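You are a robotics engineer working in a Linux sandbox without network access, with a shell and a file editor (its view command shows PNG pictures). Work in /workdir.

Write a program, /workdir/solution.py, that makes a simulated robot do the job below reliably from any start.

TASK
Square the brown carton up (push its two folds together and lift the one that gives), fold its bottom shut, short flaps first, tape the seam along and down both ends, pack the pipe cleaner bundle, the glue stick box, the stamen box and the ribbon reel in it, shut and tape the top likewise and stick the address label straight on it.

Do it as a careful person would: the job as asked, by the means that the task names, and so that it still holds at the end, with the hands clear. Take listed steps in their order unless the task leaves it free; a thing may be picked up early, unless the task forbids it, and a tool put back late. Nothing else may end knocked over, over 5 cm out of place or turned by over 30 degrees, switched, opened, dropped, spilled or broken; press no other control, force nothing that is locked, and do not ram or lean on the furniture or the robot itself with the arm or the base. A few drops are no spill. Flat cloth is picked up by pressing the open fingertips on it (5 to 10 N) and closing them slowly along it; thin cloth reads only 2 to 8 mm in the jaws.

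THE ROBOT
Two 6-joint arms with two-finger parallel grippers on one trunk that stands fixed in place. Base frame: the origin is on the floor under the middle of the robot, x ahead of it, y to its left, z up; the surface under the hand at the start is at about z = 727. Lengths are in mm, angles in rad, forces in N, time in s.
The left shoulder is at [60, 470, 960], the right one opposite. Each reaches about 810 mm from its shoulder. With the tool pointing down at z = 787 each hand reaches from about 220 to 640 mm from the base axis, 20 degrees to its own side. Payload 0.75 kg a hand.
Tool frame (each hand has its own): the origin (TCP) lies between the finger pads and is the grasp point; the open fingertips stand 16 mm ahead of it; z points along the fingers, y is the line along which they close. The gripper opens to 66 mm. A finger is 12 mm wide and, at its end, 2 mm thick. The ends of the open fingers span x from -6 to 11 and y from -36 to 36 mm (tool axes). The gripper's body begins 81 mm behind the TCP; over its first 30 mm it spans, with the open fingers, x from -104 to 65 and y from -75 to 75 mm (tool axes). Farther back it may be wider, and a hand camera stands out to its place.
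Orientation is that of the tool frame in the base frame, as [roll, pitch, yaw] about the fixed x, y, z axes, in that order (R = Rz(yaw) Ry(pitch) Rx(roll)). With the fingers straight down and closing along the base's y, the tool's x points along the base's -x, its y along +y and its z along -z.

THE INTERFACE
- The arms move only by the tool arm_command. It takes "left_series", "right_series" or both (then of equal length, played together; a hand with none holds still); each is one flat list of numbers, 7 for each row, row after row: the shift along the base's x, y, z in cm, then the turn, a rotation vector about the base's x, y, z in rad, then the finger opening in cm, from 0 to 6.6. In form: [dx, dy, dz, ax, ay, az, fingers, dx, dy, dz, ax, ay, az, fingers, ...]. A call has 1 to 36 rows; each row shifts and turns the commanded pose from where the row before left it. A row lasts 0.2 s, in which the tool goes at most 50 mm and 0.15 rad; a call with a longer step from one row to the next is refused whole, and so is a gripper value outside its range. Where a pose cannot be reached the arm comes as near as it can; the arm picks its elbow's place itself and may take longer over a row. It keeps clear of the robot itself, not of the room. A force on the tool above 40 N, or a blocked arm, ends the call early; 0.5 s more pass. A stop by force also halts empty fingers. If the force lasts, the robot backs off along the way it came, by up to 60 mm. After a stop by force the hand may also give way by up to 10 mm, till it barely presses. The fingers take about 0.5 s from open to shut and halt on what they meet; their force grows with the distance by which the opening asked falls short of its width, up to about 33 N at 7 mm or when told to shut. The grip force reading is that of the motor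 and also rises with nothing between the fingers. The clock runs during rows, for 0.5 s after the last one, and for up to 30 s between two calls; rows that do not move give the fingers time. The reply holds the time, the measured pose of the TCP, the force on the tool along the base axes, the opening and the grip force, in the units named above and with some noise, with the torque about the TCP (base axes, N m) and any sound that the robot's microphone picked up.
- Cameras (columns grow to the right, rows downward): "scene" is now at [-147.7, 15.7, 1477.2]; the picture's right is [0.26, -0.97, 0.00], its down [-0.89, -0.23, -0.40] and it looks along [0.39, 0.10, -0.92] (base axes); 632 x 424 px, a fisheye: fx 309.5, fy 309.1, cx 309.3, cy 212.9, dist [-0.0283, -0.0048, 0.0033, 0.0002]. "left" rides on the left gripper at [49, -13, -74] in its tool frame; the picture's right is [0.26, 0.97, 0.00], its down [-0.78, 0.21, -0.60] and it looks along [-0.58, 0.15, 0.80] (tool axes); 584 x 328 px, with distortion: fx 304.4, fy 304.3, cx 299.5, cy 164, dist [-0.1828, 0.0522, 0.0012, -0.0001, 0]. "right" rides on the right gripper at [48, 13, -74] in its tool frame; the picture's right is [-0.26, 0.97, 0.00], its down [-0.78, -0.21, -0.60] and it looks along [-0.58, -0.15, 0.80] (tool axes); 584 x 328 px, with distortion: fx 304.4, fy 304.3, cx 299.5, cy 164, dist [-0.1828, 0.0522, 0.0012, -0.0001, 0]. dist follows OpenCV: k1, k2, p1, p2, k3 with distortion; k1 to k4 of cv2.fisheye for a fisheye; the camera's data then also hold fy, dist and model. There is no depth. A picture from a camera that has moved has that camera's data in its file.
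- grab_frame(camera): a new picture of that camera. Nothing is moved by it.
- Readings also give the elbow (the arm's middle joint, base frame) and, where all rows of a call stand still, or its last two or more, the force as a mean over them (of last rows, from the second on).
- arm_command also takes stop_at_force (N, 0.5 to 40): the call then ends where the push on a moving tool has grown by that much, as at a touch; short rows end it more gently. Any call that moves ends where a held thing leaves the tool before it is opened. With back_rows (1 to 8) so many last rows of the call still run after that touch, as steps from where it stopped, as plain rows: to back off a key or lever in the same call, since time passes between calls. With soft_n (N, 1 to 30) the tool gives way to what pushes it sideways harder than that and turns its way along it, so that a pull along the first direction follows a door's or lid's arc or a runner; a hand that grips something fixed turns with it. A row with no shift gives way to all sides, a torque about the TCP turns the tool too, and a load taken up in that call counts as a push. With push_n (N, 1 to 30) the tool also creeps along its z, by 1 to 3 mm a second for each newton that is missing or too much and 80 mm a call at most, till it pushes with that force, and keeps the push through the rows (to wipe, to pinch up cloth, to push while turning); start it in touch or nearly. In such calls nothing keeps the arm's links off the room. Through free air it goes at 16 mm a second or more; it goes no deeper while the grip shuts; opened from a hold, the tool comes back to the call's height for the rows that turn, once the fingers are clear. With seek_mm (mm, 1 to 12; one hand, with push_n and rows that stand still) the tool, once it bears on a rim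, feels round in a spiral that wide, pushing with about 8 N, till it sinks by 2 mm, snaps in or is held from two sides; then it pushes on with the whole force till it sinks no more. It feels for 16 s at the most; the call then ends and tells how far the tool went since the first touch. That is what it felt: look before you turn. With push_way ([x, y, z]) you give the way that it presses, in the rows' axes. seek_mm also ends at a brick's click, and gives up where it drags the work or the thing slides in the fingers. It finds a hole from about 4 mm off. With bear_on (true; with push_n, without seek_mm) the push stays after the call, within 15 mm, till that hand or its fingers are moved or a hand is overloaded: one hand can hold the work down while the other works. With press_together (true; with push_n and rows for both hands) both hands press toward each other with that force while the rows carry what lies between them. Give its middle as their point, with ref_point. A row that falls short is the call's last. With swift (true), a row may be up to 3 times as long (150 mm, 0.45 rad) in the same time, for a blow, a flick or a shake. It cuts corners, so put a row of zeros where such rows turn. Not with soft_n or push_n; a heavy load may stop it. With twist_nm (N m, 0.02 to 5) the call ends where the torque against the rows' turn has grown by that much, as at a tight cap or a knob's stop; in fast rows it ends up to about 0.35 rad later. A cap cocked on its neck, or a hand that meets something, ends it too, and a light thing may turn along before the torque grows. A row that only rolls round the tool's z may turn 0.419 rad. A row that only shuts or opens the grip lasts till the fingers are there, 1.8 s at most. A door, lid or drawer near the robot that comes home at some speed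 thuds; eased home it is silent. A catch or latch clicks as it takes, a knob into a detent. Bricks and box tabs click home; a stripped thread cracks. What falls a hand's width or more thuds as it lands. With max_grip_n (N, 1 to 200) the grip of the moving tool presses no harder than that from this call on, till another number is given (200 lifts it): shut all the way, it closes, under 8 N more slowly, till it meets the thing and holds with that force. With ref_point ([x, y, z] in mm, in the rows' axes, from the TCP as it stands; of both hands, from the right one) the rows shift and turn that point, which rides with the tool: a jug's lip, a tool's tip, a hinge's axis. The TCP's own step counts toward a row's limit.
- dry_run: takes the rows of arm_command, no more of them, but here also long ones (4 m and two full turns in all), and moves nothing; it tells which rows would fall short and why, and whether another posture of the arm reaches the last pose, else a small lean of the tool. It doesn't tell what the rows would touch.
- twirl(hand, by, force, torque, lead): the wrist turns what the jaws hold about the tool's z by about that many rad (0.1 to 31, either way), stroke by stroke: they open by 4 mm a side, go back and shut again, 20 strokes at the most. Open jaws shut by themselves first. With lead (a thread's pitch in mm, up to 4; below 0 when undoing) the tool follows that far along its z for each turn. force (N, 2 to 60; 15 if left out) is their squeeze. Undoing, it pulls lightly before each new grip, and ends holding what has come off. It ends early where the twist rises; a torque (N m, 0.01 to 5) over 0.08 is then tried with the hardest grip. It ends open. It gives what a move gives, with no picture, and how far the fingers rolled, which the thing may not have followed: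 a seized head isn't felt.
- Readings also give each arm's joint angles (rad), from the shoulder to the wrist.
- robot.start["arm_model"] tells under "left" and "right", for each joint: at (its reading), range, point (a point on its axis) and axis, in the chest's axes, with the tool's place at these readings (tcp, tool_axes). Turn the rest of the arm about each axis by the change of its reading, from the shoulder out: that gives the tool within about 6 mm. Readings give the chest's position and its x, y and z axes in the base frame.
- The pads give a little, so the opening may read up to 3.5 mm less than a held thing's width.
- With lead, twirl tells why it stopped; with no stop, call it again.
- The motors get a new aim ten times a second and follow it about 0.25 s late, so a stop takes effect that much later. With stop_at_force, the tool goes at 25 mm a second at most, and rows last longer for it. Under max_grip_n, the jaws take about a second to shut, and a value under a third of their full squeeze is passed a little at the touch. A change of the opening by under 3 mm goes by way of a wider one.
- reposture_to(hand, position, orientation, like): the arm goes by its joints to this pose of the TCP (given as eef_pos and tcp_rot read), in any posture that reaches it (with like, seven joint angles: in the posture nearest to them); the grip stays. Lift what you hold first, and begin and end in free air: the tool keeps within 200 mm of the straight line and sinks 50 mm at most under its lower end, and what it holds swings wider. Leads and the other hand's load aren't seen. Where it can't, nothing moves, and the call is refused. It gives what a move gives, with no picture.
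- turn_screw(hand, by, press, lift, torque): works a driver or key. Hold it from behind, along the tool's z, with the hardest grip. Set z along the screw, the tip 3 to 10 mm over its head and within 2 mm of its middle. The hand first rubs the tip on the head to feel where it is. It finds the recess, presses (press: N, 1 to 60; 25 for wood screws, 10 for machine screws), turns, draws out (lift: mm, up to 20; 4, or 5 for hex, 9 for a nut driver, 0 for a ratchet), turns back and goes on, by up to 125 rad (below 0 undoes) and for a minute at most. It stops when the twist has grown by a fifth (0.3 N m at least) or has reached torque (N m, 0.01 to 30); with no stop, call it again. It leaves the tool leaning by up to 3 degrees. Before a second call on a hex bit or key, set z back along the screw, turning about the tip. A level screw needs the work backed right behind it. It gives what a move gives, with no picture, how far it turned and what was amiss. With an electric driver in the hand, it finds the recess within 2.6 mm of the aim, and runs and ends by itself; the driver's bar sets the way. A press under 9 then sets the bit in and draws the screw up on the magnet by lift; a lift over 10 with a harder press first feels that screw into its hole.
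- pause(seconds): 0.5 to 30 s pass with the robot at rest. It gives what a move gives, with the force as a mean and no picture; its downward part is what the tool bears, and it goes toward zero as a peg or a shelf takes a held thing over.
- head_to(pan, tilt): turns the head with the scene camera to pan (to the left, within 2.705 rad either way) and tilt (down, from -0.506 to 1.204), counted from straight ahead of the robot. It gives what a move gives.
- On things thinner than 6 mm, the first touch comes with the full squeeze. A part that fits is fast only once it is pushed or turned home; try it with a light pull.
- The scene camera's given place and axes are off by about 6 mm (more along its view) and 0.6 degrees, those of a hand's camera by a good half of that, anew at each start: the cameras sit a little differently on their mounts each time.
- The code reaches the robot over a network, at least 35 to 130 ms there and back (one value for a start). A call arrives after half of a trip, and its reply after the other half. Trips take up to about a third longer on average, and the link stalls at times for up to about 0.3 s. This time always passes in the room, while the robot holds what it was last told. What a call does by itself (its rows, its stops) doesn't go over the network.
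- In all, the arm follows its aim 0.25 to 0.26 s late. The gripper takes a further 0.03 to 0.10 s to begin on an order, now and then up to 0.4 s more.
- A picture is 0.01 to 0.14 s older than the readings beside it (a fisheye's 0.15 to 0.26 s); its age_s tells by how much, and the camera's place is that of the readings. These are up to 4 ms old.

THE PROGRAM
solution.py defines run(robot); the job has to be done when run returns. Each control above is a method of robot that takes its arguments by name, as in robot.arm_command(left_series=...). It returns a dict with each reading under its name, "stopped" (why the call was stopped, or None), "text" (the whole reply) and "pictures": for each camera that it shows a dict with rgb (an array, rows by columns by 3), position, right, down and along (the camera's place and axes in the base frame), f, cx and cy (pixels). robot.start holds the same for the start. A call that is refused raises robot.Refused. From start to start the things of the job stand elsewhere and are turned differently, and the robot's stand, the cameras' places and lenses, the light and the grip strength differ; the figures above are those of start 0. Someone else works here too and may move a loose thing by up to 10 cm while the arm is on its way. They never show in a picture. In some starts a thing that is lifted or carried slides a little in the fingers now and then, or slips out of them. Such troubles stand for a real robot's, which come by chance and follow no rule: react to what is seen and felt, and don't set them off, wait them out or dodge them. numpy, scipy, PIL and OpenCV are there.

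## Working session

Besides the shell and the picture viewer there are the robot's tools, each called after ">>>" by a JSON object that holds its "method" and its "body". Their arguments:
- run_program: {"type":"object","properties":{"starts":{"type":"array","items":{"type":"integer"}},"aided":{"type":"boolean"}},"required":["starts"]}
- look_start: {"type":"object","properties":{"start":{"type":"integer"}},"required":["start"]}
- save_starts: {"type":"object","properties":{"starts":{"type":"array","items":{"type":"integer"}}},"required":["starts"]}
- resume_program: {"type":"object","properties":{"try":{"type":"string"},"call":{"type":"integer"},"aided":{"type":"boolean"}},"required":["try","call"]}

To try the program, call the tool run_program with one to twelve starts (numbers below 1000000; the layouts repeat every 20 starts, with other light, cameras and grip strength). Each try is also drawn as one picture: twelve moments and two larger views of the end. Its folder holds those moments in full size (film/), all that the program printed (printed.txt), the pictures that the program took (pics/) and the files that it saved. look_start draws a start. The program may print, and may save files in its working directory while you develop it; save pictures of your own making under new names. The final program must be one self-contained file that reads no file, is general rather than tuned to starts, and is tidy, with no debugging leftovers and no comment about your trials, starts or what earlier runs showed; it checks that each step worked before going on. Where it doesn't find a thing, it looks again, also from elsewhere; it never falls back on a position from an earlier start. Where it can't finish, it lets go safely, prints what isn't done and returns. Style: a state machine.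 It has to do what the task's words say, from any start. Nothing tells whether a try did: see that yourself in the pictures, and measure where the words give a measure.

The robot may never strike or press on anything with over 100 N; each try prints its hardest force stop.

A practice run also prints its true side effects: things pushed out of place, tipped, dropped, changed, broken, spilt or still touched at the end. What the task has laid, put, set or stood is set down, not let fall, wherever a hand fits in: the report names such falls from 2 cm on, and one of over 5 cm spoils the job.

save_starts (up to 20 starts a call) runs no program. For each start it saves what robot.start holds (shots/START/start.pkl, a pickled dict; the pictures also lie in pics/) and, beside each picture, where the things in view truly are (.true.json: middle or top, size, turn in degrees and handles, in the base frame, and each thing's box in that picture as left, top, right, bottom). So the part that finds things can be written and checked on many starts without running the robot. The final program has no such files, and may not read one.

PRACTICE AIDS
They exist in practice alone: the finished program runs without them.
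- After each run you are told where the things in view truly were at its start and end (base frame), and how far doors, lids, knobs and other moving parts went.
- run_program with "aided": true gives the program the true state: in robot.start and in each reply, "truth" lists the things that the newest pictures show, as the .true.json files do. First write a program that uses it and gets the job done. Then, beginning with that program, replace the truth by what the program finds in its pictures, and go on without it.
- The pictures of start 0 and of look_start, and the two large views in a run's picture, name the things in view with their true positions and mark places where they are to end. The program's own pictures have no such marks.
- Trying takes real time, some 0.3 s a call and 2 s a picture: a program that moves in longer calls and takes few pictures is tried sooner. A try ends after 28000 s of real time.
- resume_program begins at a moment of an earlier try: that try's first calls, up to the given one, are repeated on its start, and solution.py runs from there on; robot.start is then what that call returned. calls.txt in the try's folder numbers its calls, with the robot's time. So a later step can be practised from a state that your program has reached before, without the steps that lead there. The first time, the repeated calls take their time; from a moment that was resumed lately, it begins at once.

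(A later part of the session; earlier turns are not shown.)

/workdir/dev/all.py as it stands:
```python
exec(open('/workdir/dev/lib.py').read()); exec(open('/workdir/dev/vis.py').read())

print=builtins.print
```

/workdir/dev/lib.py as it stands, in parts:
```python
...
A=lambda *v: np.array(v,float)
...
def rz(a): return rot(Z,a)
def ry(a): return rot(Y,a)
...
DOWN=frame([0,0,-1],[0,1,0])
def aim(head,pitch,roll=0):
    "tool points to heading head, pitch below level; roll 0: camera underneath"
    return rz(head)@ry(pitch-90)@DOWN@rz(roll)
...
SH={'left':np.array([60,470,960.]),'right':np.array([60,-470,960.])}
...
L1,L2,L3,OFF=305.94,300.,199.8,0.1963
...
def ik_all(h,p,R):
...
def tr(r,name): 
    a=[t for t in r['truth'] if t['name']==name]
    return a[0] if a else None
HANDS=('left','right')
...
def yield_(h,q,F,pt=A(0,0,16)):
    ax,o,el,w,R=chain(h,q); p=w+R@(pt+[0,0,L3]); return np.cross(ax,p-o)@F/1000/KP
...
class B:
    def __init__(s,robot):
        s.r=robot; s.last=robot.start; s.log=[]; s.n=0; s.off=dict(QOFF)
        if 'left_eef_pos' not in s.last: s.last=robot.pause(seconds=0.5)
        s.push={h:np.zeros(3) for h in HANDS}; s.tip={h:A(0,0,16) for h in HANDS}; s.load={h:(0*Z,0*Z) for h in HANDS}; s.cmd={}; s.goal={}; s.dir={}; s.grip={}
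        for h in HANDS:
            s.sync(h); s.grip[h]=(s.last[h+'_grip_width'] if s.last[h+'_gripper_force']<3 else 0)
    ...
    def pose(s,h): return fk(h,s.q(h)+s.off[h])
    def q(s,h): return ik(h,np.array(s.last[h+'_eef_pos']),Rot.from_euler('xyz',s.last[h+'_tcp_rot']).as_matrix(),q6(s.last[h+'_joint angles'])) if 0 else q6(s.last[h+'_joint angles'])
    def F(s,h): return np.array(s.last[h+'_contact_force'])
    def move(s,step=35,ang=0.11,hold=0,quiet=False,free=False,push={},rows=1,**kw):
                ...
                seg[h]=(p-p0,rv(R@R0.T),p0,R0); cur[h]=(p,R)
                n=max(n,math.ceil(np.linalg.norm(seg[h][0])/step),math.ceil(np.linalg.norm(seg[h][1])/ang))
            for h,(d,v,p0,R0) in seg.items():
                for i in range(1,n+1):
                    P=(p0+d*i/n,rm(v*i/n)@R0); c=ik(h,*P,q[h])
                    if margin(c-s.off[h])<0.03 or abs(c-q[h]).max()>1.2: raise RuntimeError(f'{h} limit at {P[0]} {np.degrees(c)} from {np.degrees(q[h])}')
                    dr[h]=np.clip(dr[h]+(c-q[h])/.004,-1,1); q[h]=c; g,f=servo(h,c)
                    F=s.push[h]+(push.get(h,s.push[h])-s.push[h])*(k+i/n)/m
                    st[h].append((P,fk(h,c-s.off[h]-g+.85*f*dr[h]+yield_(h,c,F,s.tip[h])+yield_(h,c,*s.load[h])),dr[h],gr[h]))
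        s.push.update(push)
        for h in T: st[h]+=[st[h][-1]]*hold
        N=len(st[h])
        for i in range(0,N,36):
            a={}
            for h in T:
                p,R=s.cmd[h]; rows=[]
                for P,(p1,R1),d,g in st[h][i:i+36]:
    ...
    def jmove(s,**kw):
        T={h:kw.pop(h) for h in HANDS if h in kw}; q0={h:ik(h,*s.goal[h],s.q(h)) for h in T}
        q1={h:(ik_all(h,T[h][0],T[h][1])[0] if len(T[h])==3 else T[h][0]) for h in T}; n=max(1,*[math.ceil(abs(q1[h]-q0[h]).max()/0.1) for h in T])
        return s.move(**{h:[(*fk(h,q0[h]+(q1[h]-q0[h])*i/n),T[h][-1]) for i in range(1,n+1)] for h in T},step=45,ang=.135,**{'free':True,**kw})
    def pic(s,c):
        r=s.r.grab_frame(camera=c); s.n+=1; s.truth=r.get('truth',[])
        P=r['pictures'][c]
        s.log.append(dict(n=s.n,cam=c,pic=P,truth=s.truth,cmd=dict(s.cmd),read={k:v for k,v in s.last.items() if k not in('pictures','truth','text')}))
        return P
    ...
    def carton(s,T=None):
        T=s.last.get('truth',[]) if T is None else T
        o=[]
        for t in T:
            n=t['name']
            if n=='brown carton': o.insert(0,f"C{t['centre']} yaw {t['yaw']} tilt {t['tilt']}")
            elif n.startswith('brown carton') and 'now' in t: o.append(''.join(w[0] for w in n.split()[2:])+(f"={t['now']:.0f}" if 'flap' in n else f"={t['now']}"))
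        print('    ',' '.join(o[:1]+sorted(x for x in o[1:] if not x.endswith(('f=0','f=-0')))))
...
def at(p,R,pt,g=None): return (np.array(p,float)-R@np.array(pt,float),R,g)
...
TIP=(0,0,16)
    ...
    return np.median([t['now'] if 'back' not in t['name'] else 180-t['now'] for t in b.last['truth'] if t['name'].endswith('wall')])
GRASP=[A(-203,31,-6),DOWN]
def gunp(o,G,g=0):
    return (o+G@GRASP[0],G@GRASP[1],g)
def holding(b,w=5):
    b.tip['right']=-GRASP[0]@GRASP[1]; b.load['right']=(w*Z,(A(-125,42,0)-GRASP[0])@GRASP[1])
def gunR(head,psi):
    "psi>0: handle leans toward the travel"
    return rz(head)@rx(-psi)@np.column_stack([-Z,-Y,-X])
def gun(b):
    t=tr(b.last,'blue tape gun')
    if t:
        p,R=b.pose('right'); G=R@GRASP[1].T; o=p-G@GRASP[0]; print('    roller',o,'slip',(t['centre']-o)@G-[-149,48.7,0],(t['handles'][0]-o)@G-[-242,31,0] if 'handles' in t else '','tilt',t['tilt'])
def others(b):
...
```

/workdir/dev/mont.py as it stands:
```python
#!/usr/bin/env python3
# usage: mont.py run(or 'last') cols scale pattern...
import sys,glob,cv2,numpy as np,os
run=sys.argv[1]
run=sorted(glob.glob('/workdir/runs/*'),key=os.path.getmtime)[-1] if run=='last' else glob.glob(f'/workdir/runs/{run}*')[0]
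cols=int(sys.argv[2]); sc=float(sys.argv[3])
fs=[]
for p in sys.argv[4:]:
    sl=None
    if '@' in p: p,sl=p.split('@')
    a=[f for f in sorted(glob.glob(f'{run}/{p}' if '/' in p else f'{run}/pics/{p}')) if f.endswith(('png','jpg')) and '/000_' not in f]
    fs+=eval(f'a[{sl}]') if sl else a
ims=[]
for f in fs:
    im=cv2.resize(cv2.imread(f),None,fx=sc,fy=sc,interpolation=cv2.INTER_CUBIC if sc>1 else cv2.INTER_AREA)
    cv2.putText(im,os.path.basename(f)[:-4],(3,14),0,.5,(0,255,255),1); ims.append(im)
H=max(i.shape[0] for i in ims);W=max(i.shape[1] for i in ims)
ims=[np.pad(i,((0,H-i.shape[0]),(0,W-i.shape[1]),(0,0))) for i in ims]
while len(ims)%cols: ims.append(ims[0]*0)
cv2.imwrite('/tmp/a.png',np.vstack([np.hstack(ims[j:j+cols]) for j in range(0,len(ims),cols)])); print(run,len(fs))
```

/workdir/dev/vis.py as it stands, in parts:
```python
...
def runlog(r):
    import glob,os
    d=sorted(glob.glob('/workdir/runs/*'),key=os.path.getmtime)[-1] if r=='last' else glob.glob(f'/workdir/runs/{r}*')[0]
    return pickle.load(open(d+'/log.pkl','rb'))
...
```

>>> {"method": "resume_program", "body": {"try": "025_start16", "call": 87, "aided": true}}

```text
start 16: the program ran to its end; ended at 204 s after 17 calls; force stops 0; side effects: post gun is still touched; picture: runs/026_start16/film.png
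truly, at the start (base frame, mm): brown carton middle [433.0, -105.0, 729.0], turned -90.0 degrees; pipe cleaner bundle middle [383.0, 82.0, 737.0], turned 0.0 degrees; brown carton inside top [388.0, -105.0, 805.0], turned -90.0 degrees; glue stick box middle [363.0, 155.0, 734.0], turned -2.0 degrees; stamen box middle [376.0, 247.0, 739.0], turned -163.0 degrees; ribbon reel middle [488.0, 140.0, 737.0], turned 92.0 degrees; address label middle [556.0, 145.0, 800.0], turned -90.0 degrees; brown carton front bottom flap middle [344.0, -105.0, 729.0], turned to 0.0 degrees (shut 90.0, open 0.0); brown carton back bottom flap middle [344.0, -255.0, 738.0], turned to 0.0 degrees (shut 90.0, open 0.0); brown carton left bottom flap middle [348.0, -75.0, 735.0], turned to 0.0 degrees (shut 90.0, open 0.0); brown carton back wall middle [433.0, -255.0, 738.0], turned to 178.0 degrees (shut 90.0, open 0.0); brown carton left wall middle [433.0, -75.0, 735.0], turned to 2.0 degrees (shut 90.0, open 0.0); brown carton front top flap middle [522.0, -105.0, 729.0], turned to 0.0 degrees (shut 90.0, open 0.0); brown carton back top flap middle [522.0, -255.0, 738.0], turned to 0.0 degrees (shut 90.0, open 0.0); brown carton left top flap middle [518.0, -75.0, 735.0], turned to 0.0 degrees (shut 90.0, open 0.0); label feeder middle [594.0, 145.0, 762.0], turned -90.0 degrees
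truly, at the end (base frame, mm): brown carton middle [298.0, -320.0, 853.0], turned -92.0 degrees; pipe cleaner bundle middle [383.0, 83.0, 737.0], turned 0.0 degrees; brown carton inside top [374.0, -323.0, 898.0], turned -92.0 degrees; glue stick box middle [363.0, 155.0, 734.0], turned -2.0 degrees; stamen box middle [376.0, 247.0, 739.0], turned -163.0 degrees; address label middle [556.0, 145.0, 800.0], turned -90.0 degrees; blue tape gun middle [387.0, -403.0, 1135.0], turned -68.0 degrees; label feeder middle [594.0, 145.0, 762.0], turned -90.0 degrees; brown carton left wall middle [379.0, -217.0, 853.0], turned to 89.9 degrees (shut 90.0, open 0.0); brown carton left top flap middle [379.0, -217.0, 769.0], turned to 0.0 degrees (shut 90.0, open 0.0); brown carton right bottom flap middle [372.0, -392.0, 900.0], turned to 89.7 degrees (shut 90.0, open 0.0); brown carton back bottom flap middle [413.0, -325.0, 904.0], turned to 89.9 degrees (shut 90.0, open 0.0); brown carton front bottom flap middle [336.0, -322.0, 904.0], turned to 89.9 degrees (shut 90.0, open 0.0); brown carton left bottom flap middle [377.0, -255.0, 900.0], turned to 89.7 degrees (shut 90.0, open 0.0); brown carton right wall middle [371.0, -430.0, 853.0], turned to 89.9 degrees (shut 90.0, open 0.0); brown carton back wall middle [451.0, -326.0, 853.0], turned to 90.1 degrees (shut 90.0, open 0.0)
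truly, parts that move: brown carton front bottom flap turns from 90 (shut) to 0 (open) degrees: 0 at the start, 0 to 90.3 on the way, 89.9 at the end; brown carton back bottom flap turns from 90 (shut) to 0 (open) degrees: 0 at the start, 0 to 90.3 on the way, 89.9 at the end; brown carton left bottom flap turns from 90 (shut) to 0 (open) degrees: 0 at the start, 0 to 90 on the way, 89.7 at the end; brown carton back wall turns from 90 (shut) to 0 (open) degrees: 178 at the start, 90.1 to 178 on the way, 90.1 at the end; brown carton left wall turns from 90 (shut) to 0 (open) degrees: 2 at the start, 2 to 89.9 on the way, 89.9 at the end; brown carton front top flap turns from 90 (shut) to 0 (open) degrees: 0 at the start, 0 to 1.2 on the way, 0.9 at the end; brown carton back top flap turns from 90 (shut) to 0 (open) degrees: 0 at the start, 0 to 0.8 on the way, 0.7 at the end; brown carton left top flap turns from 90 (shut) to 0 (open) degrees: 0 at the start, 0 to 0 on the way, 0 at the end
```

```bash
cd /workdir && dev/pr; python3 dev/mont.py last 2 1.0 '*.png@-4:'
```

```text
[-2.6 -4.1 -4.2]
    roller [ 379.2 -206.   913.4] slip [2.1 2.5 0.9] [2.2 0.7 0.9] tilt 89
     C[311.0, -190.0, 853.0] yaw -90.0 tilt 90 bbf=90 bw=90.1 fbf=90 lbf=90 lw=89.9 rbf=90 rw=89.9
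[-1.7 -3.3 -4.5]
    roller [ 379.4 -205.5  913.1] slip [1.8 1.9 1.1] [1.9 1.1 1.2] tilt 89
     C[311.0, -190.0, 853.0] yaw -90.0 tilt 90 bbf=90 bw=90.1 fbf=90 lbf=90 lw=89.9 rbf=90 rw=89.9
   TEXT ['heard: snap, rip, rip']
[-1.8 -4.4 -2.8]
    roller [ 381.6 -222.3  913. ] slip [2.6 2.3 1. ] [2.6 0.6 1.4] tilt 89
     C[298.0, -300.0, 853.0] yaw -90.0 tilt 90 bbf=90 btf=1 bw=90.1 fbf=90 ftf=1 lbf=90 lw=89.9
   TEXT ['heard: rip']
[-2.2 -7.5 -1.9]
    roller [ 384.5 -199.8  913.3] slip [3.3 2.4 2.5] [3.7 0.8 1.8] tilt 90
     C[298.0, -300.0, 853.0] yaw -90.0 tilt 90 bbf=90 bw=90.1 fbf=90 lbf=90 lw=89.9 rbf=90
[ 0.6  3.  -2.6]
    roller [ 384.5 -187.7  891.8] slip [4.3 1.7 2.3] [4.6 0.8 1.6] tilt 89
     C[298.0, -307.0, 853.0] yaw -91.0 tilt 90 bbf=90 btf=1 bw=90.1 fbf=90 ftf=1 lbf=90 lw=89.9 rbf=90
[ 0.3  2.6 -1.6]
    roller [ 384.7 -188.3  860.2] slip [3.4 2.8 1.7] [3.  0.9 1.2] tilt 90
     C[298.0, -307.0, 853.0] yaw -91.0 tilt 90 bbf=90 btf=1 bw=90.1 fbf=90 ftf=1 lbf=90 lw=89.9 rbf=90
[ 2.3  5.8 -5.5]
    roller [ 385.1 -190.1  855.5] slip [3.1 1.6 1.6] [ 3.4 -0.2  1.6] tilt 89
     C[299.0, -309.0, 853.0] yaw -92.0 tilt 90 bbf=90 btf=1 bw=90.1 fbf=90 ftf=1 lbf=90 lw=89.9 rbf=90
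[ 2.8  7.3 -4.8]
    roller [ 385.1 -192.   855.3] slip [3.  1.5 1.5] [2.1 0.2 1.5] tilt 89
     C[298.0, -314.0, 853.0] yaw -92.0 tilt 90 bbf=90 btf=1 bw=90.1 fbf=90 ftf=1 lbf=90 lw=89.9 rbf=90
[ 2.3  6.2 -3.6]
    roller [ 385.1 -193.7  854.2] slip [1.6 1.9 1.3] [1.2 0.7 0.9] tilt 89
     C[298.0, -320.0, 853.0] yaw -92.0 tilt 90 bbf=90 btf=1 bw=90.1 fbf=90 lbf=90 lw=89.9 rbf=90 rw=89.9
[-2.2 -5.  -4.6]
    roller [ 382.8 -167.   844.8] slip [2. 1. 1.] [2.3 0.5 0.9] tilt 89
     C[298.0, -320.0, 853.0] yaw -92.0 tilt 90 bbf=90 btf=1 bw=90.1 fbf=90 ftf=1 lbf=90 lw=89.9 rbf=90
   TEXT ['heard: snap']
[ 3.2  2.2 -1. ]
    roller [ 389.7 -352.1  987. ] slip [1.2 2.6 2. ] [1.1 1.6 1.4] tilt 90
     C[298.0, -320.0, 853.0] yaw -92.0 tilt 90 bbf=90 bw=90.1 fbf=90 lbf=90 lw=89.9 rbf=90 rw=89.9
/workdir/runs/026_start16 4
```

View /tmp/a.png

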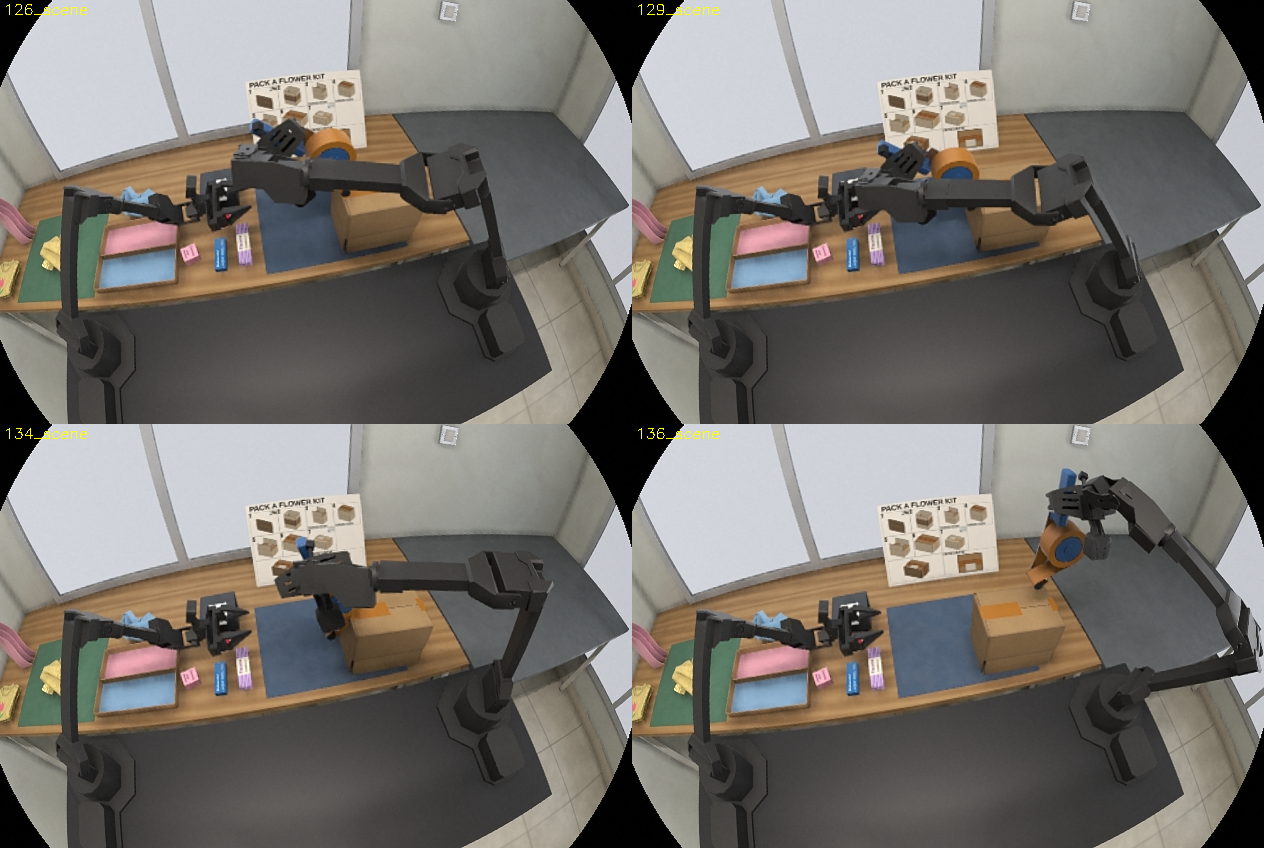

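```bash
cd /workdir && python3 - <<'E'
import cv2,glob,numpy as np
d='/workdir/runs/026_start16/'
a=[cv2.resize(cv2.imread(d+f'pics/{n}_scene.png')[130:270,310:450],None,fx=4,fy=4,interpolation=cv2.INTER_CUBIC) for n in(134,136)]
cv2.imwrite('/tmp/a.png',np.hstack(a))
E
```

```text
(no output)
```

View /tmp/a.png

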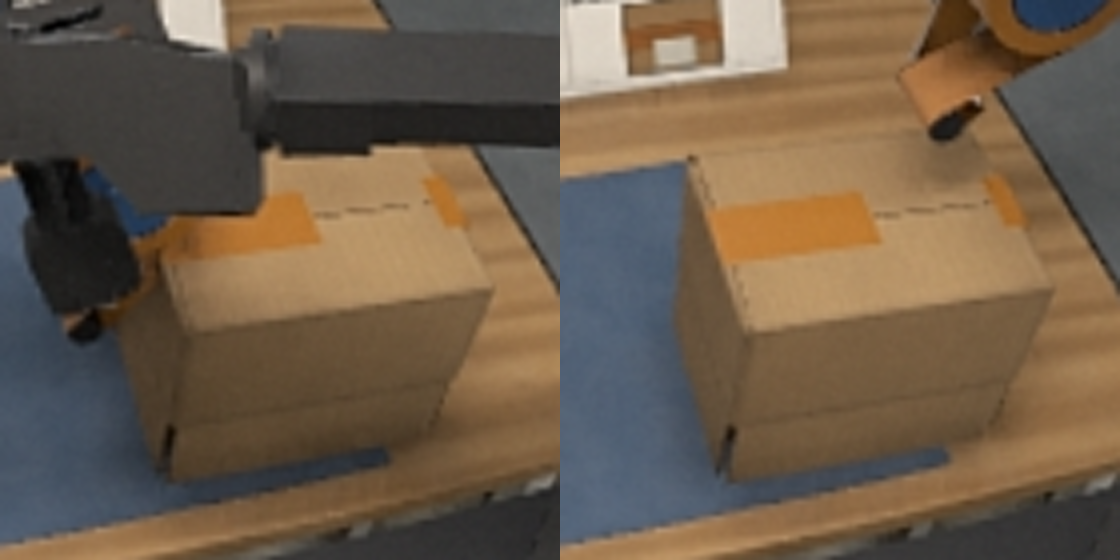

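```bash
cd /workdir
cat > /tmp/t.py <<'E'
exec(open('/workdir/dev/all.py').read())
for r in('002','003','004'):
    try:
        print(r,[ (t['centre'],t['yaw']) for l in runlog(r) for t in l['truth'] if 'gun' in t['name']][:1])
    except Exception as e: print(r,e)
GRASP[:]=[A(-196,31,-6),aim(0,50,180)]
def info(h,P):
    c=ik_all(h,*P[:2]); d=np.linalg.norm(P[0]-P[1][:,2]*L3-SH[h])
    return d,(np.degrees(c[0]) if c else np.zeros(6))
for c in((370,-150),(400,-150),(370,-100),(400,-200),(340,-150)):
  for hd in(25,35,45):
    M=rz(hd); o=[];l=[]
    for top in(906,831):
        C=A(*c,top)
        for y,z,psi in((-150,40,0),(-150,-55,0),(-120,12,0),(0,12,0),(60,12,30),(120,12,44),(120,-55,44),(150,-55,44)):
            o.append(info('right',gunp(C+M@A(0,y,z),gunR(hd,psi))))
        l.append(info('left',at(C+M@A(0,50,0),M@aim(-90,55),TIP))); l.append(info('left',at(C+M@A(55,20,0),aim(-100,30,-90),TIP)))
    Q=np.array([x[1] for x in o]); print(c,hd,'R reach',int(max(x[0] for x in o)),'q5',Q[:,4].min().round(),'q4',abs(Q[:,3]).max().round(),'q6',abs(Q[:,5]).max().round(),'L',[(int(d),int(q[4])) for d,q in l])
for gy in(-20,-10,-5,0,10,20):
    print(gy,info('right',(A(412,-537,748),aim(gy,50,180)))[1].round(),info('right',(A(480,-537,900),aim(gy,95,180)))[1].round())
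E
python3 /tmp/t.py
```

```text
002 [Errno 2] No such file or directory: '/workdir/runs/002_start0/log.pkl'
003 [Errno 2] No such file or directory: '/workdir/runs/003_start0/log.pkl'
004 [Errno 2] No such file or directory: '/workdir/runs/004_start12/log.pkl'
(370, -150) 25 R reach 596 q5 8.0 q4 63.0 q6 59.0 L [(533, 39), (553, 50), (521, 29), (550, 47)]
(370, -150) 35 R reach 544 q5 17.0 q4 67.0 q6 69.0 L [(536, 41), (543, 49), (524, 30), (540, 46)]
(370, -150) 45 R reach 493 q5 21.0 q4 72.0 q6 79.0 L [(545, 45), (533, 48), (533, 36), (530, 45)]
(400, -150) 25 R reach 598 q5 9.0 q4 64.0 q6 56.0 L [(547, 42), (574, 54), (535, 32), (572, 50)]
(400, -150) 35 R reach 545 q5 18.0 q4 68.0 q6 67.0 L [(548, 43), (564, 53), (536, 32), (562, 49)]
(400, -150) 45 R reach 492 q5 22.0 q4 73.0 q6 76.0 L [(556, 47), (554, 51), (544, 37), (552, 48)]
(370, -100) 25 R reach 645 q5 0.0 q4 58.0 q6 60.0 L [(491, 33), (518, 51), (477, 22), (516, 48)]
(370, -100) 35 R reach 593 q5 12.0 q4 65.0 q6 54.0 L [(492, 34), (508, 50), (478, 23), (506, 48)]
(370, -100) 45 R reach 538 q5 21.0 q4 69.0 q6 68.0 L [(500, 38), (498, 49), (487, 28), (496, 47)]
(400, -200) 25 R reach 550 q5 15.0 q4 66.0 q6 67.0 L [(590, 53), (609, 0), (579, 42), (607, 0)]
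(400, -200) 35 R reach 499 q5 21.0 q4 70.0 q6 79.0 L [(592, 55), (599, 56), (581, 44), (597, 52)]
(400, -200) 45 R reach 479 q5 25.0 q4 76.0 q6 84.0 L [(601, 62), (589, 53), (590, 50), (587, 49)]
(340, -150) 25 R reach 595 q5 7.0 q4 63.0 q6 61.0 L [(521, 37), (532, 46), (508, 27), (530, 44)]
(340, -150) 35 R reach 546 q5 15.0 q4 65.0 q6 68.0 L [(525, 39), (522, 45), (512, 29), (520, 43)]
(340, -150) 45 R reach 495 q5 21.0 q4 70.0 q6 80.0 L [(535, 45), (513, 45), (523, 35), (510, 43)]
-20 [  -6.   28.  145. -163.   33.   -4.] [  -9.   22.   91.    1.   72. -170.]
-10 [-11.  28. 145. 179.  33.   0.] [  -9.   22.   91.    0.   72. -179.]
-5 [-14.  28. 145. 169.  33.   2.] [ -9.  22.  91.  -0.  72. 176.]
0 [-17.  28. 144. 160.  32.   4.] [ -9.  22.  91.  -1.  72. 172.]
10 [-22.  28. 143. 141.  32.   9.] [ -8.  22.  92.  -2.  72. 162.]
20 [-26.  29. 140. 122.  33.  15.] [ -8.  21.  92.  -2.  71. 153.]
```

```bash
cd /workdir && python3 - <<'E'
s=open('/workdir/dev/lib.py').read()
s=s.replace("GRASP=[A(-203,31,-6),DOWN]","GRASP=[A(-192,32.3,-7),aim(0,50,180)]").replace("[-149,48.7,0]","[-141,50,0]").replace("[-242,31,0]","[-234,32.3,0]").replace("A(-125,42,0)","A(-117,42,0)")
open('/workdir/dev/lib.py','w').write(s)
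E
cat > dev/e2.py <<'E'
def main(b):
    def both(c,gap,yw):
        M=rz(yw)
        return dict(left=at(c+M@A(0,111+gap,0),M@aim(-90,50,0),TIP,66),right=at(c+M@A(0,-111-gap,0),M@aim(90,50,0),TIP,66))
    def seq(L): return {h:[d[h] for d in L] for h in HANDS}
    c=A(387,-117,853); W=A(385,-150,853); H=45; M=rz(H)
    b.jmove(**both(c+Z*130,50,-4),quiet=True); b.move(**both(c,30,-4),quiet=True); b.move(**both(c,0,-4),step=8,quiet=True)
    b.move(**seq([both(c+(W-c)*k,0,-4+49*k) for k in np.linspace(0,1,9)[1:]]),step=10,quiet=True); b.move(**seq([both(W,40,H),both(W+Z*150,50,H)]),quiet=True); b.carton()
    t=tr(b.last,'brown carton'); print('centre',t['centre']+rz(t['yaw']+90)@X*76.7)
    G=rz(9.4); o=A(609.3,-537.3,754)
    b.jmove(right=gunp(o+Z*130,G,50),quiet=True); b.move(right=gunp(o+Z*45,G,50),free=True,quiet=True); b.move(right=gunp(o,G,50),step=12); gun(b)
    b.move(right=gunp(o,G,0),hold=4); gun(b); holding(b)
    b.move(right=gunp(o+Z*50,G),step=8,hold=3); gun(b)
    b.move(right=gunp(o+Z*70,G@ry(45)),step=15); gun(b)
    c=W+Z*52.8
    g=lambda y,z,psi:gunp(c+M@A(0,y,z),gunR(H,psi))
    RL=M@aim(-90,55,0); hold=lambda y,z:at(c+M@A(0,y,z),RL,TIP,66)
    def st(F=None,**k):
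        b.move(quiet=True,**k,**({} if F is None else {'push':{'right':M@F}})); print(b.F('right')@M,end='')
        p,R=b.pose('right'); print((p-R@GRASP[1].T@GRASP[0]-c)@M,end=''); gun(b)
    b.jmove(left=hold(60,100),right=g(-170,20,0),quiet=True); gun(b)
    b.move(left=hold(60,60),right=g(-140,-52,0),free=True,quiet=True); gun(b)
    b.move(left=hold(60,4),step=8,push={'left':-12*Z}); b.carton(); b.pic('left')
    st(6*Y,right=g(-121,-52,0),step=4,hold=2)
    st(6*Y,right=g(-121,-8,0),step=6)
    st(3*Y-7*Z,right=[g(-120,2,0),g(-115,9,0),g(-105,12.5,0)],step=3)
    st(-9*Z,right=g(0,12.5,0),step=8); b.pic('scene'); b.pic('left')
    R2=aim(-100,35,-90); side=lambda z:at(c+M@A(55,20,z),R2,TIP,0)
    b.move(left=hold(60,40),push={'left':0*Z},step=12,quiet=True)
    b.move(left=at(c+M@A(70,70,50),RL,TIP,0),quiet=True); b.jmove(left=side(40),quiet=True); b.move(left=side(2),step=8,push={'left':-12*Z}); b.carton()
    st(-9*Z,right=g(100,12.5,45),step=8); b.pic('scene')
    st(-5*Y-1*Z,right=[g(108,12.5,45),g(117,9,45),g(121,0,45),g(121,-10,45)],step=3)
    st(-6*Y,right=g(121,-52,45),step=5); b.carton()
    for psi in(35,25):
        st(-3*Y,right=g(121+(35-psi)*.4,-52,psi),step=6)
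    st(-2*Y,right=g(126,-70,25),step=6)
    st(0*Y,right=g(150,-70,25),step=6)
    st(right=[g(160,-40,10),g(160,60,0),g(-100,80,0)],step=20); b.carton(); b.pic('scene')
E
dev/mk 023
```

```text
mock ok
62 122.2 s arm_command
63 123.6 s arm_command
64 123.6 s grab_frame
```

>>> {"method": "resume_program", "body": {"try": "023_start16", "call": 63, "aided": true}}

```text
start 16: the program ran to its end; ended at 214 s after 37 calls; force stops 0; side effects: post gun is still touched; post carton back bottom is still touched; picture: runs/027_start16/film.png
truly, at the start (base frame, mm): brown carton middle [433.0, -105.0, 729.0], turned -90.0 degrees; pipe cleaner bundle middle [383.0, 82.0, 737.0], turned 0.0 degrees; brown carton inside top [388.0, -105.0, 805.0], turned -90.0 degrees; glue stick box middle [363.0, 155.0, 734.0], turned -2.0 degrees; stamen box middle [376.0, 247.0, 739.0], turned -163.0 degrees; ribbon reel middle [488.0, 140.0, 737.0], turned 92.0 degrees; address label middle [556.0, 145.0, 800.0], turned -90.0 degrees; brown carton front bottom flap middle [344.0, -105.0, 729.0], turned to 0.0 degrees (shut 90.0, open 0.0); brown carton back bottom flap middle [344.0, -255.0, 738.0], turned to 0.0 degrees (shut 90.0, open 0.0); brown carton left bottom flap middle [348.0, -75.0, 735.0], turned to 0.0 degrees (shut 90.0, open 0.0); brown carton back wall middle [433.0, -255.0, 738.0], turned to 178.0 degrees (shut 90.0, open 0.0); brown carton left wall middle [433.0, -75.0, 735.0], turned to 2.0 degrees (shut 90.0, open 0.0); brown carton front top flap middle [522.0, -105.0, 729.0], turned to 0.0 degrees (shut 90.0, open 0.0); brown carton back top flap middle [522.0, -255.0, 738.0], turned to 0.0 degrees (shut 90.0, open 0.0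); brown carton left top flap middle [518.0, -75.0, 735.0], turned to 0.0 degrees (shut 90.0, open 0.0); label feeder middle [594.0, 145.0, 762.0], turned -90.0 degrees
truly, at the end (base frame, mm): brown carton middle [299.0, -79.0, 853.0], turned -40.0 degrees; pipe cleaner bundle middle [399.0, 102.0, 737.0], turned -13.0 degrees; brown carton inside top [347.0, -20.0, 898.0], turned -40.0 degrees; glue stick box middle [363.0, 155.0, 734.0], turned -2.0 degrees; stamen box middle [376.0, 247.0, 739.0], turned -163.0 degrees; ribbon reel middle [488.0, 140.0, 737.0], turned 92.0 degrees; address label middle [556.0, 145.0, 800.0], turned -90.0 degrees; brown carton right bottom flap middle [404.0, -65.0, 901.0], turned to 89.4 degrees (shut 90.0, open 0.0); brown carton right wall middle [432.0, -90.0, 853.0], turned to 87.4 degrees (shut 90.0, open 0.0); blue tape gun middle [475.0, -274.0, 1124.0], turned -142.0 degrees; brown carton back bottom flap middle [378.0, 6.0, 912.0], turned to 77.5 degrees (shut 90.0, open 0.0); brown carton front bottom flap middle [318.0, -56.0, 927.0], turned to 52.8 degrees (shut 90.0, open 0.0); brown carton back wall middle [401.0, 35.0, 853.0], turned to 92.6 degrees (shut 90.0, open 0.0); brown carton left bottom flap middle [296.0, 20.0, 901.0], turned to 88.8 degrees (shut 90.0, open 0.0); brown carton front top flap middle [299.0, -79.0, 765.0], turned to 0.4 degrees (shut 90.0, open 0.0); brown carton left wall middle [268.0, 46.0, 853.0], turned to 87.4 degrees (shut 90.0, open 0.0)
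truly, parts that move: brown carton front bottom flap turns from 90 (shut) to 0 (open) degrees: 0 at the start, 0 to 90.3 on the way, 52.8 at the end; brown carton back bottom flap turns from 90 (shut) to 0 (open) degrees: 0 at the start, 0 to 90.3 on the way, 77.5 at the end; brown carton left bottom flap turns from 90 (shut) to 0 (open) degrees: 0 at the start, 0 to 90 on the way, 88.8 at the end; brown carton back wall turns from 90 (shut) to 0 (open) degrees: 178 at the start, 90 to 178 on the way, 92.6 at the end; brown carton left wall turns from 90 (shut) to 0 (open) degrees: 2 at the start, 2 to 90 on the way, 87.4 at the end; brown carton front top flap turns from 90 (shut) to 0 (open) degrees: 0 at the start, 0 to 4.7 on the way, 0.4 at the end; brown carton back top flap turns from 90 (shut) to 0 (open) degrees: 0 at the start, 0 to 0 on the way, 0 at the end; brown carton left top flap turns from 90 (shut) to 0 (open) degrees: 0 at the start, 0 to 0 on the way, -0 at the end
```

```bash
cd /workdir && dev/pr; python3 dev/mont.py last 2 1.0 '*.png@-4:'
```

```text
     C[327.0, -204.0, 853.0] yaw -47.0 tilt 90 bbf=44 bw=90.1 fbf=44 ftf=1 lbf=86 lw=89.9 rbf=86
centre [ 383.1 -151.7  853. ]
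#9 153s r [ 412.9 -535.6  745.6] e [-1.7  1.2 -1.4] [0.4 0.2 0.3] F [-2  1  3] w 50.0
    roller [ 607.7 -535.3  751.8] slip [ 1.5 -1.6  1.4] [ 1.4 -0.5  1.3] tilt 0
#10 154s r [ 413.7 -535.6  745.2] e [-0.9  1.2 -1.8] [ 0.2  0.1 -0.1] F [-3  1  5] w 21.8
    roller [ 608.4 -536.5  751.9] slip [ 1.4 -2.3  1.8] [ 1.1 -3.8  1.8] tilt 0
#11 157s r [ 415.7 -535.1  795.6] e [ 1.1  1.7 -1.4] [ 0.8 -0.5 -0.1] F [ 2 -1 -8] w 21.8
    roller [ 610.3 -535.9  804.5] slip [ 3.6 -2.2 -3.5] [ 4.5 -2.7  9.8] tilt 7
#12 160s r [ 464.9 -526.6  955.4] e [-0.3  1.8  0.6] [ 0.1 -0.6 -0.4] F [-5  0 -6] w 21.8
    roller [ 610.2 -536.2  826.1] slip [ 3.  -3.  -6.5] [ 3.2 -2.6  7.6] tilt 53
    roller [ 509.2 -268.1  926.1] slip [ 4.3  1.4 -1.8] [ 5.1  1.4 11.8] tilt 99
    roller [ 486.1 -246.7  854.9] slip [ 3.9  0.4 -2.7] [ 4.8  1.1 10.8] tilt 99
#16 172s l [337.  -97.1 924.2] e [0.9 4.  1.3] [0.7 0.  0.5] F [ 0  0 21] w 64.6
     C[325.0, -205.0, 853.0] yaw -47.0 tilt 90 bbf=90 bw=90.1 fbf=90 ftf=3 lbf=90 lw=89.9 rbf=90
[ 3.2 -9.1 -3.9][  -4.1 -104.   -54.7]    roller [ 455.6 -226.4  851.1] slip [ 3.8  4.6 -2.7] [ 6.6 -4.6 10.3] tilt 97
[ 2.1 -6.2 -6.2][  -6.3 -102.4  -14.5]    roller [ 452.9 -226.9  891.3] slip [ 2.   4.8 -1.9] [ 4.9 -5.3 10.5] tilt 97
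[ 4.7 -6.4 -3.9][ -11.5 -100.8   -1.4]    roller [ 448.1 -229.4  904.4] slip [ 3.   6.  -2.3] [ 5.5 -4.6 11.1] tilt 96
   TEXT ['heard: rip']
[  6.2 -13.1  -2.4][-19.  -68.9  -5.5]    roller [ 420.2 -212.1  900.3] slip [-2.2 15.4  0.3] [ 4.5 -5.9  6.1] tilt 82
#27 189s l [409.7 -85.7 927.6] e [-2.4 -1.6 10.6] [-0.6  1.8  0.7] F [-2  2 28] w 0.0
     C[301.0, -82.0, 853.0] yaw -40.0 tilt 90 bbf=78 bw=91.2 fbf=52 ftf=2 lbf=89 lw=88.8 rbf=89 rw=88.8
   TEXT ['heard: snap']
[-5.3 -4.2 -6.4][-10.5 115.  -10. ]    roller [296.3 -76.1 895.8] slip [ 7.7 -0.8 14.4] [6.7 4.9 1.5] tilt 79
[ 0.   1.4 -1.2][-6.9 86.9 -4.4]    roller [318.7 -93.4 901.4] slip [ 7.1  0.3 13.9] [6.9 5.5 1.8] tilt 79
[-2.1  0.6 -0.3][ -8.5  73.8 -39. ]    roller [ 326.8 -103.8  866.8] slip [ 4.7 -0.9 19.9] [ 5.8  4.6 -1.3] tilt 76
     C[298.0, -80.0, 853.0] yaw -40.0 tilt 90 bbf=78 bw=92.6 fbf=53 ftf=1 lbf=89 lw=87.4 rbf=89 rw=87.4
[ 3.   4.5 -2.5][ -6.7  92.9 -50. ]    roller [314.5 -89.1 855.8] slip [ 3.9 -0.1 19.3] [ 4.8  5.1 -3.9] tilt 75
[ 4.7  3.3 -4.6][ -3.9  98.3 -51.6]    roller [312.7 -83.3 854.2] slip [ 4.7 -1.1 19.8] [ 5.8  4.2 -3.3] tilt 74
[-1.8 -0.7  1.1][ -3.4 105.6 -66.4]    roller [307.9 -77.7 839.4] slip [ 3.  -0.9 21.7] [ 5.5  3.7 -5.7] tilt 72
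[-6.9 -5.  -4. ][ -6.1 147.8 -71. ]    roller [276.1 -49.8 834.8] slip [ 1.4 -1.6 21.9] [ 4.7  3.4 -6. ] tilt 72
[-4.5  1.8 -7. ][   1.  -100.9   81.3]    roller [ 457.  -220.6  987.1] slip [ 4.8  0.3 23.7] [ 7.   3.6 -2.5] tilt 73
     C[299.0, -79.0, 853.0] yaw -40.0 tilt 90 bbf=78 bw=92.6 fbf=53 lbf=89 lw=87.4 rbf=89 rw=87.4
/workdir/runs/027_start16 4
```

View /tmp/a.png

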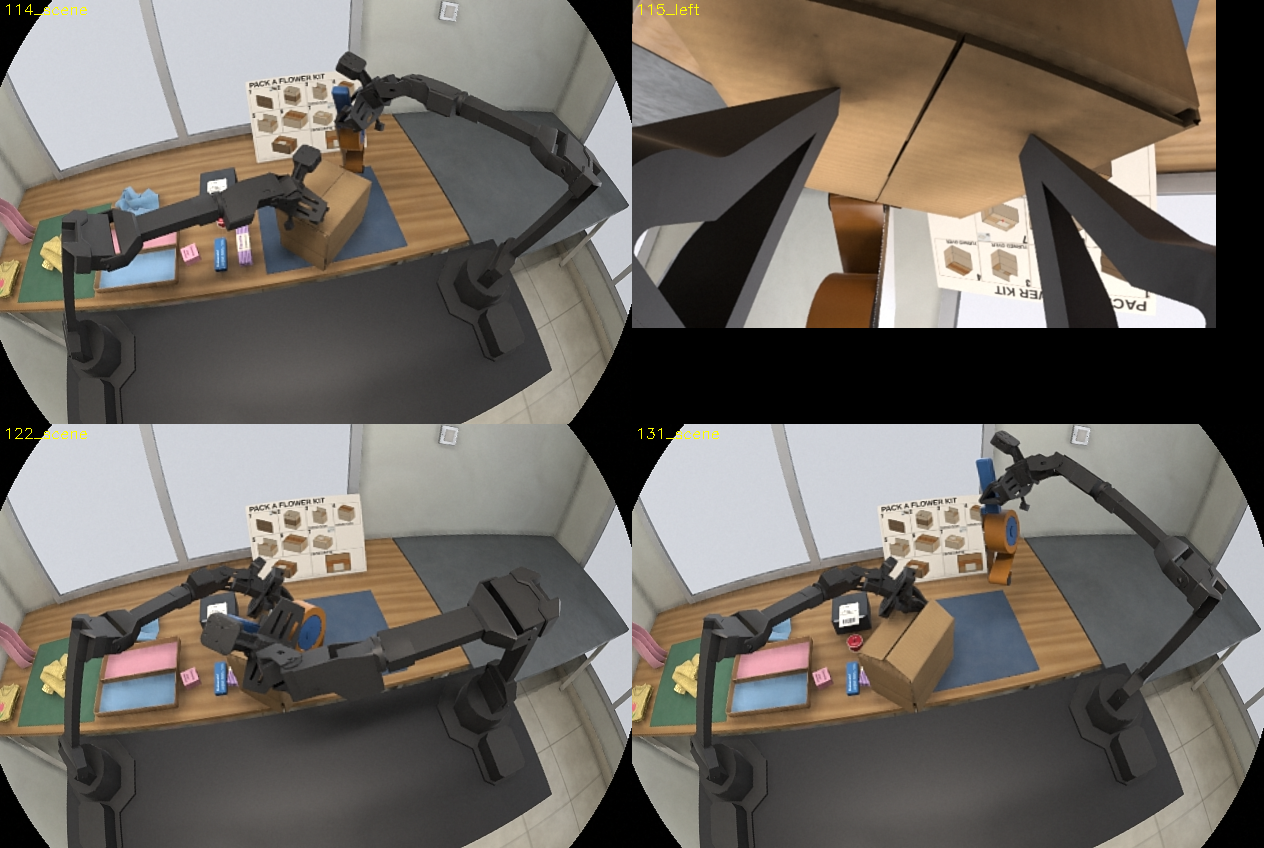

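```bash
cd /workdir
python3 - <<'E'
s=open('/workdir/dev/lib.py').read()
s=s.replace("+yield_(h,c,F,s.tip[h])+yield_(h,c,*s.load[h]))","+s.soft[h]*(yield_(h,c,F,s.tip[h])+yield_(h,c,*s.load[h])))")
s=s.replace("s.tip={h:","s.soft={h:np.ones(6) for h in HANDS}; s.tip={h:")
s=s.replace("def holding(b,w=5):\n","def holding(b,w=5):\n    b.soft['right'][5]=2.3\n")
open('/workdir/dev/lib.py','w').write(s)
s=open('/workdir/dev/e2.py').read()
i=s.index("    def both("); j=s.index("    b.move(right=gunp(o,G,0),hold=4)")
s=s[:i]+"""    W=A(383,-151.7,853); H=43; M=rz(H); G=rz(9.4); o=A(609.3,-537.3,754)
    b.move(right=gunp(o+Z*25,G,50),free=True,quiet=True); b.move(right=gunp(o,G,50),step=12,quiet=True)
"""+s[j:]
s=s.replace("""    b.move(right=gunp(o+Z*50,G),step=8,hold=3); gun(b)
""","""    e=A(12,0,-29); piv=lambda t:gunp(o+G@e-G@ry(t)@e,G@ry(t))
    b.move(right=[piv(t) for t in(15,30,45)],step=15,quiet=True); gun(b)
""")
s=s.replace("g(-170,20,0)","g(-170,20,-30)").replace("g(-140,-52,0)","g(-140,-52,-30)")
i=s.index("    st(6*Y,right=g(-121,-52,0)"); j=s.index("    R2=aim(")
s=s[:i]+"""    st(5*Y,right=g(-121,-52,-30),step=4,hold=2)
    st(5*Y,right=g(-121,-8,-30),step=6)
    st(4*Y,right=g(-121,8,-25),step=3)
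    st(-8*Z,right=g(-105,12.5,-20),step=3)
    st(-8*Z,right=g(0,12.5,0),step=8); b.pic('scene'); b.pic('left')
"""+s[j:]
i=s.index("    st(-9*Z,right=g(100"); j=s.index("    for psi in(35,25)")
s=s[:i]+"""    st(-7*Z,right=g(100,12.5,45),step=8); b.pic('scene')
    st(-1*Y-3*Z,right=[g(108,12.5,48),g(118,9,52),g(122,0,56),g(122,-5,60)],step=3)
    st(-5*Y,right=g(121,-10,60),rows=4)
    st(-5*Y,right=g(121,-52,60),step=5); b.carton()
"""+s[j:]
open('/workdir/dev/e2.py','w').write(s)
E
dev/mk 023; sed -n 70,74p runs/027*/calls.txt
```

```text
mock ok
62 122.2 s arm_command
63 123.6 s arm_command
64 123.6 s grab_frame
70 150.2 s arm_command
71 151.4 s arm_command
72 152.7 s arm_command
73 154.5 s arm_command
74 157.0 s arm_command
```

>>> {"method": "resume_program", "body": {"try": "027_start16", "call": 71, "aided": true}}

```text
start 16: the program ran to its end; ended at 224 s after 32 calls; force stops 0; side effects: post gun is still touched; post carton back bottom is still touched; picture: runs/028_start16/film.png
truly, at the start (base frame, mm): brown carton middle [433.0, -105.0, 729.0], turned -90.0 degrees; pipe cleaner bundle middle [383.0, 82.0, 737.0], turned 0.0 degrees; brown carton inside top [388.0, -105.0, 805.0], turned -90.0 degrees; glue stick box middle [363.0, 155.0, 734.0], turned -2.0 degrees; stamen box middle [376.0, 247.0, 739.0], turned -163.0 degrees; ribbon reel middle [488.0, 140.0, 737.0], turned 92.0 degrees; address label middle [556.0, 145.0, 800.0], turned -90.0 degrees; brown carton front bottom flap middle [344.0, -105.0, 729.0], turned to 0.0 degrees (shut 90.0, open 0.0); brown carton back bottom flap middle [344.0, -255.0, 738.0], turned to 0.0 degrees (shut 90.0, open 0.0); brown carton left bottom flap middle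 [348.0, -75.0, 735.0], turned to 0.0 degrees (shut 90.0, open 0.0); brown carton back wall middle [433.0, -255.0, 738.0], turned to 178.0 degrees (shut 90.0, open 0.0); brown carton left wall middle [433.0, -75.0, 735.0], turned to 2.0 degrees (shut 90.0, open 0.0); brown carton front top flap middle [522.0, -105.0, 729.0], turned to 0.0 degrees (shut 90.0, open 0.0); brown carton back top flap middle [522.0, -255.0, 738.0], turned to 0.0 degrees (shut 90.0, open 0.0); brown carton left top flap middle [518.0, -75.0, 735.0], turned to 0.0 degrees (shut 90.0, open 0.0); label feeder middle [594.0, 145.0, 762.0], turned -90.0 degrees
truly, at the end (base frame, mm): brown carton middle [277.0, 42.0, 851.0], turned -99.0 degrees; glue stick box middle [370.0, 190.0, 734.0], turned -9.0 degrees; stamen box middle [376.0, 247.0, 739.0], turned -163.0 degrees; address label middle [556.0, 145.0, 800.0], turned -90.0 degrees; brown carton right bottom flap middle [343.0, -41.0, 898.0], turned to 89.7 degrees (shut 90.0, open 0.0); blue tape gun middle [471.0, -283.0, 1130.0], turned -137.0 degrees; brown carton back bottom flap middle [390.0, 18.0, 902.0], turned to 90.0 degrees (shut 90.0, open 0.0); brown carton right wall middle [336.0, -79.0, 851.0], turned to 87.4 degrees (shut 90.0, open 0.0); brown carton back wall middle [428.0, 12.0, 851.0], turned to 92.6 degrees (shut 90.0, open 0.0); brown carton front bottom flap middle [307.0, 37.0, 925.0], turned to 53.1 degrees (shut 90.0, open 0.0); brown carton right top flap middle [335.0, -79.0, 767.0], turned to 0.0 degrees (shut 90.0, open 0.0); brown carton left bottom flap middle [361.0, 95.0, 898.0], turned to 89.7 degrees (shut 90.0, open 0.0); brown carton left wall middle [369.0, 132.0, 851.0], turned to 87.4 degrees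 (shut 90.0, open 0.0); brown carton front top flap middle [277.0, 42.0, 763.0], turned to 0.4 degrees (shut 90.0, open 0.0); label feeder middle [594.0, 145.0, 762.0], turned -90.0 degrees; carton leaflet middle [827.0, -200.0, 858.0], turned -90.0 degrees
truly, parts that move: brown carton front bottom flap turns from 90 (shut) to 0 (open) degrees: 0 at the start, 0 to 90.3 on the way, 53.1 at the end; brown carton back bottom flap turns from 90 (shut) to 0 (open) degrees: 0 at the start, 0 to 90.3 on the way, 90 at the end; brown carton left bottom flap turns from 90 (shut) to 0 (open) degrees: 0 at the start, 0 to 90 on the way, 89.7 at the end; brown carton back wall turns from 90 (shut) to 0 (open) degrees: 178 at the start, 90 to 178 on the way, 92.6 at the end; brown carton left wall turns from 90 (shut) to 0 (open) degrees: 2 at the start, 2 to 90 on the way, 87.4 at the end; brown carton front top flap turns from 90 (shut) to 0 (open) degrees: 0 at the start, -0.3 to 3.9 on the way, 0.4 at the end; brown carton back top flap turns from 90 (shut) to 0 (open) degrees: 0 at the start, 0 to 0 on the way, 0 at the end; brown carton left top flap turns from 90 (shut) to 0 (open) degrees: 0 at the start, 0 to 0.1 on the way, 0.1 at the end
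```

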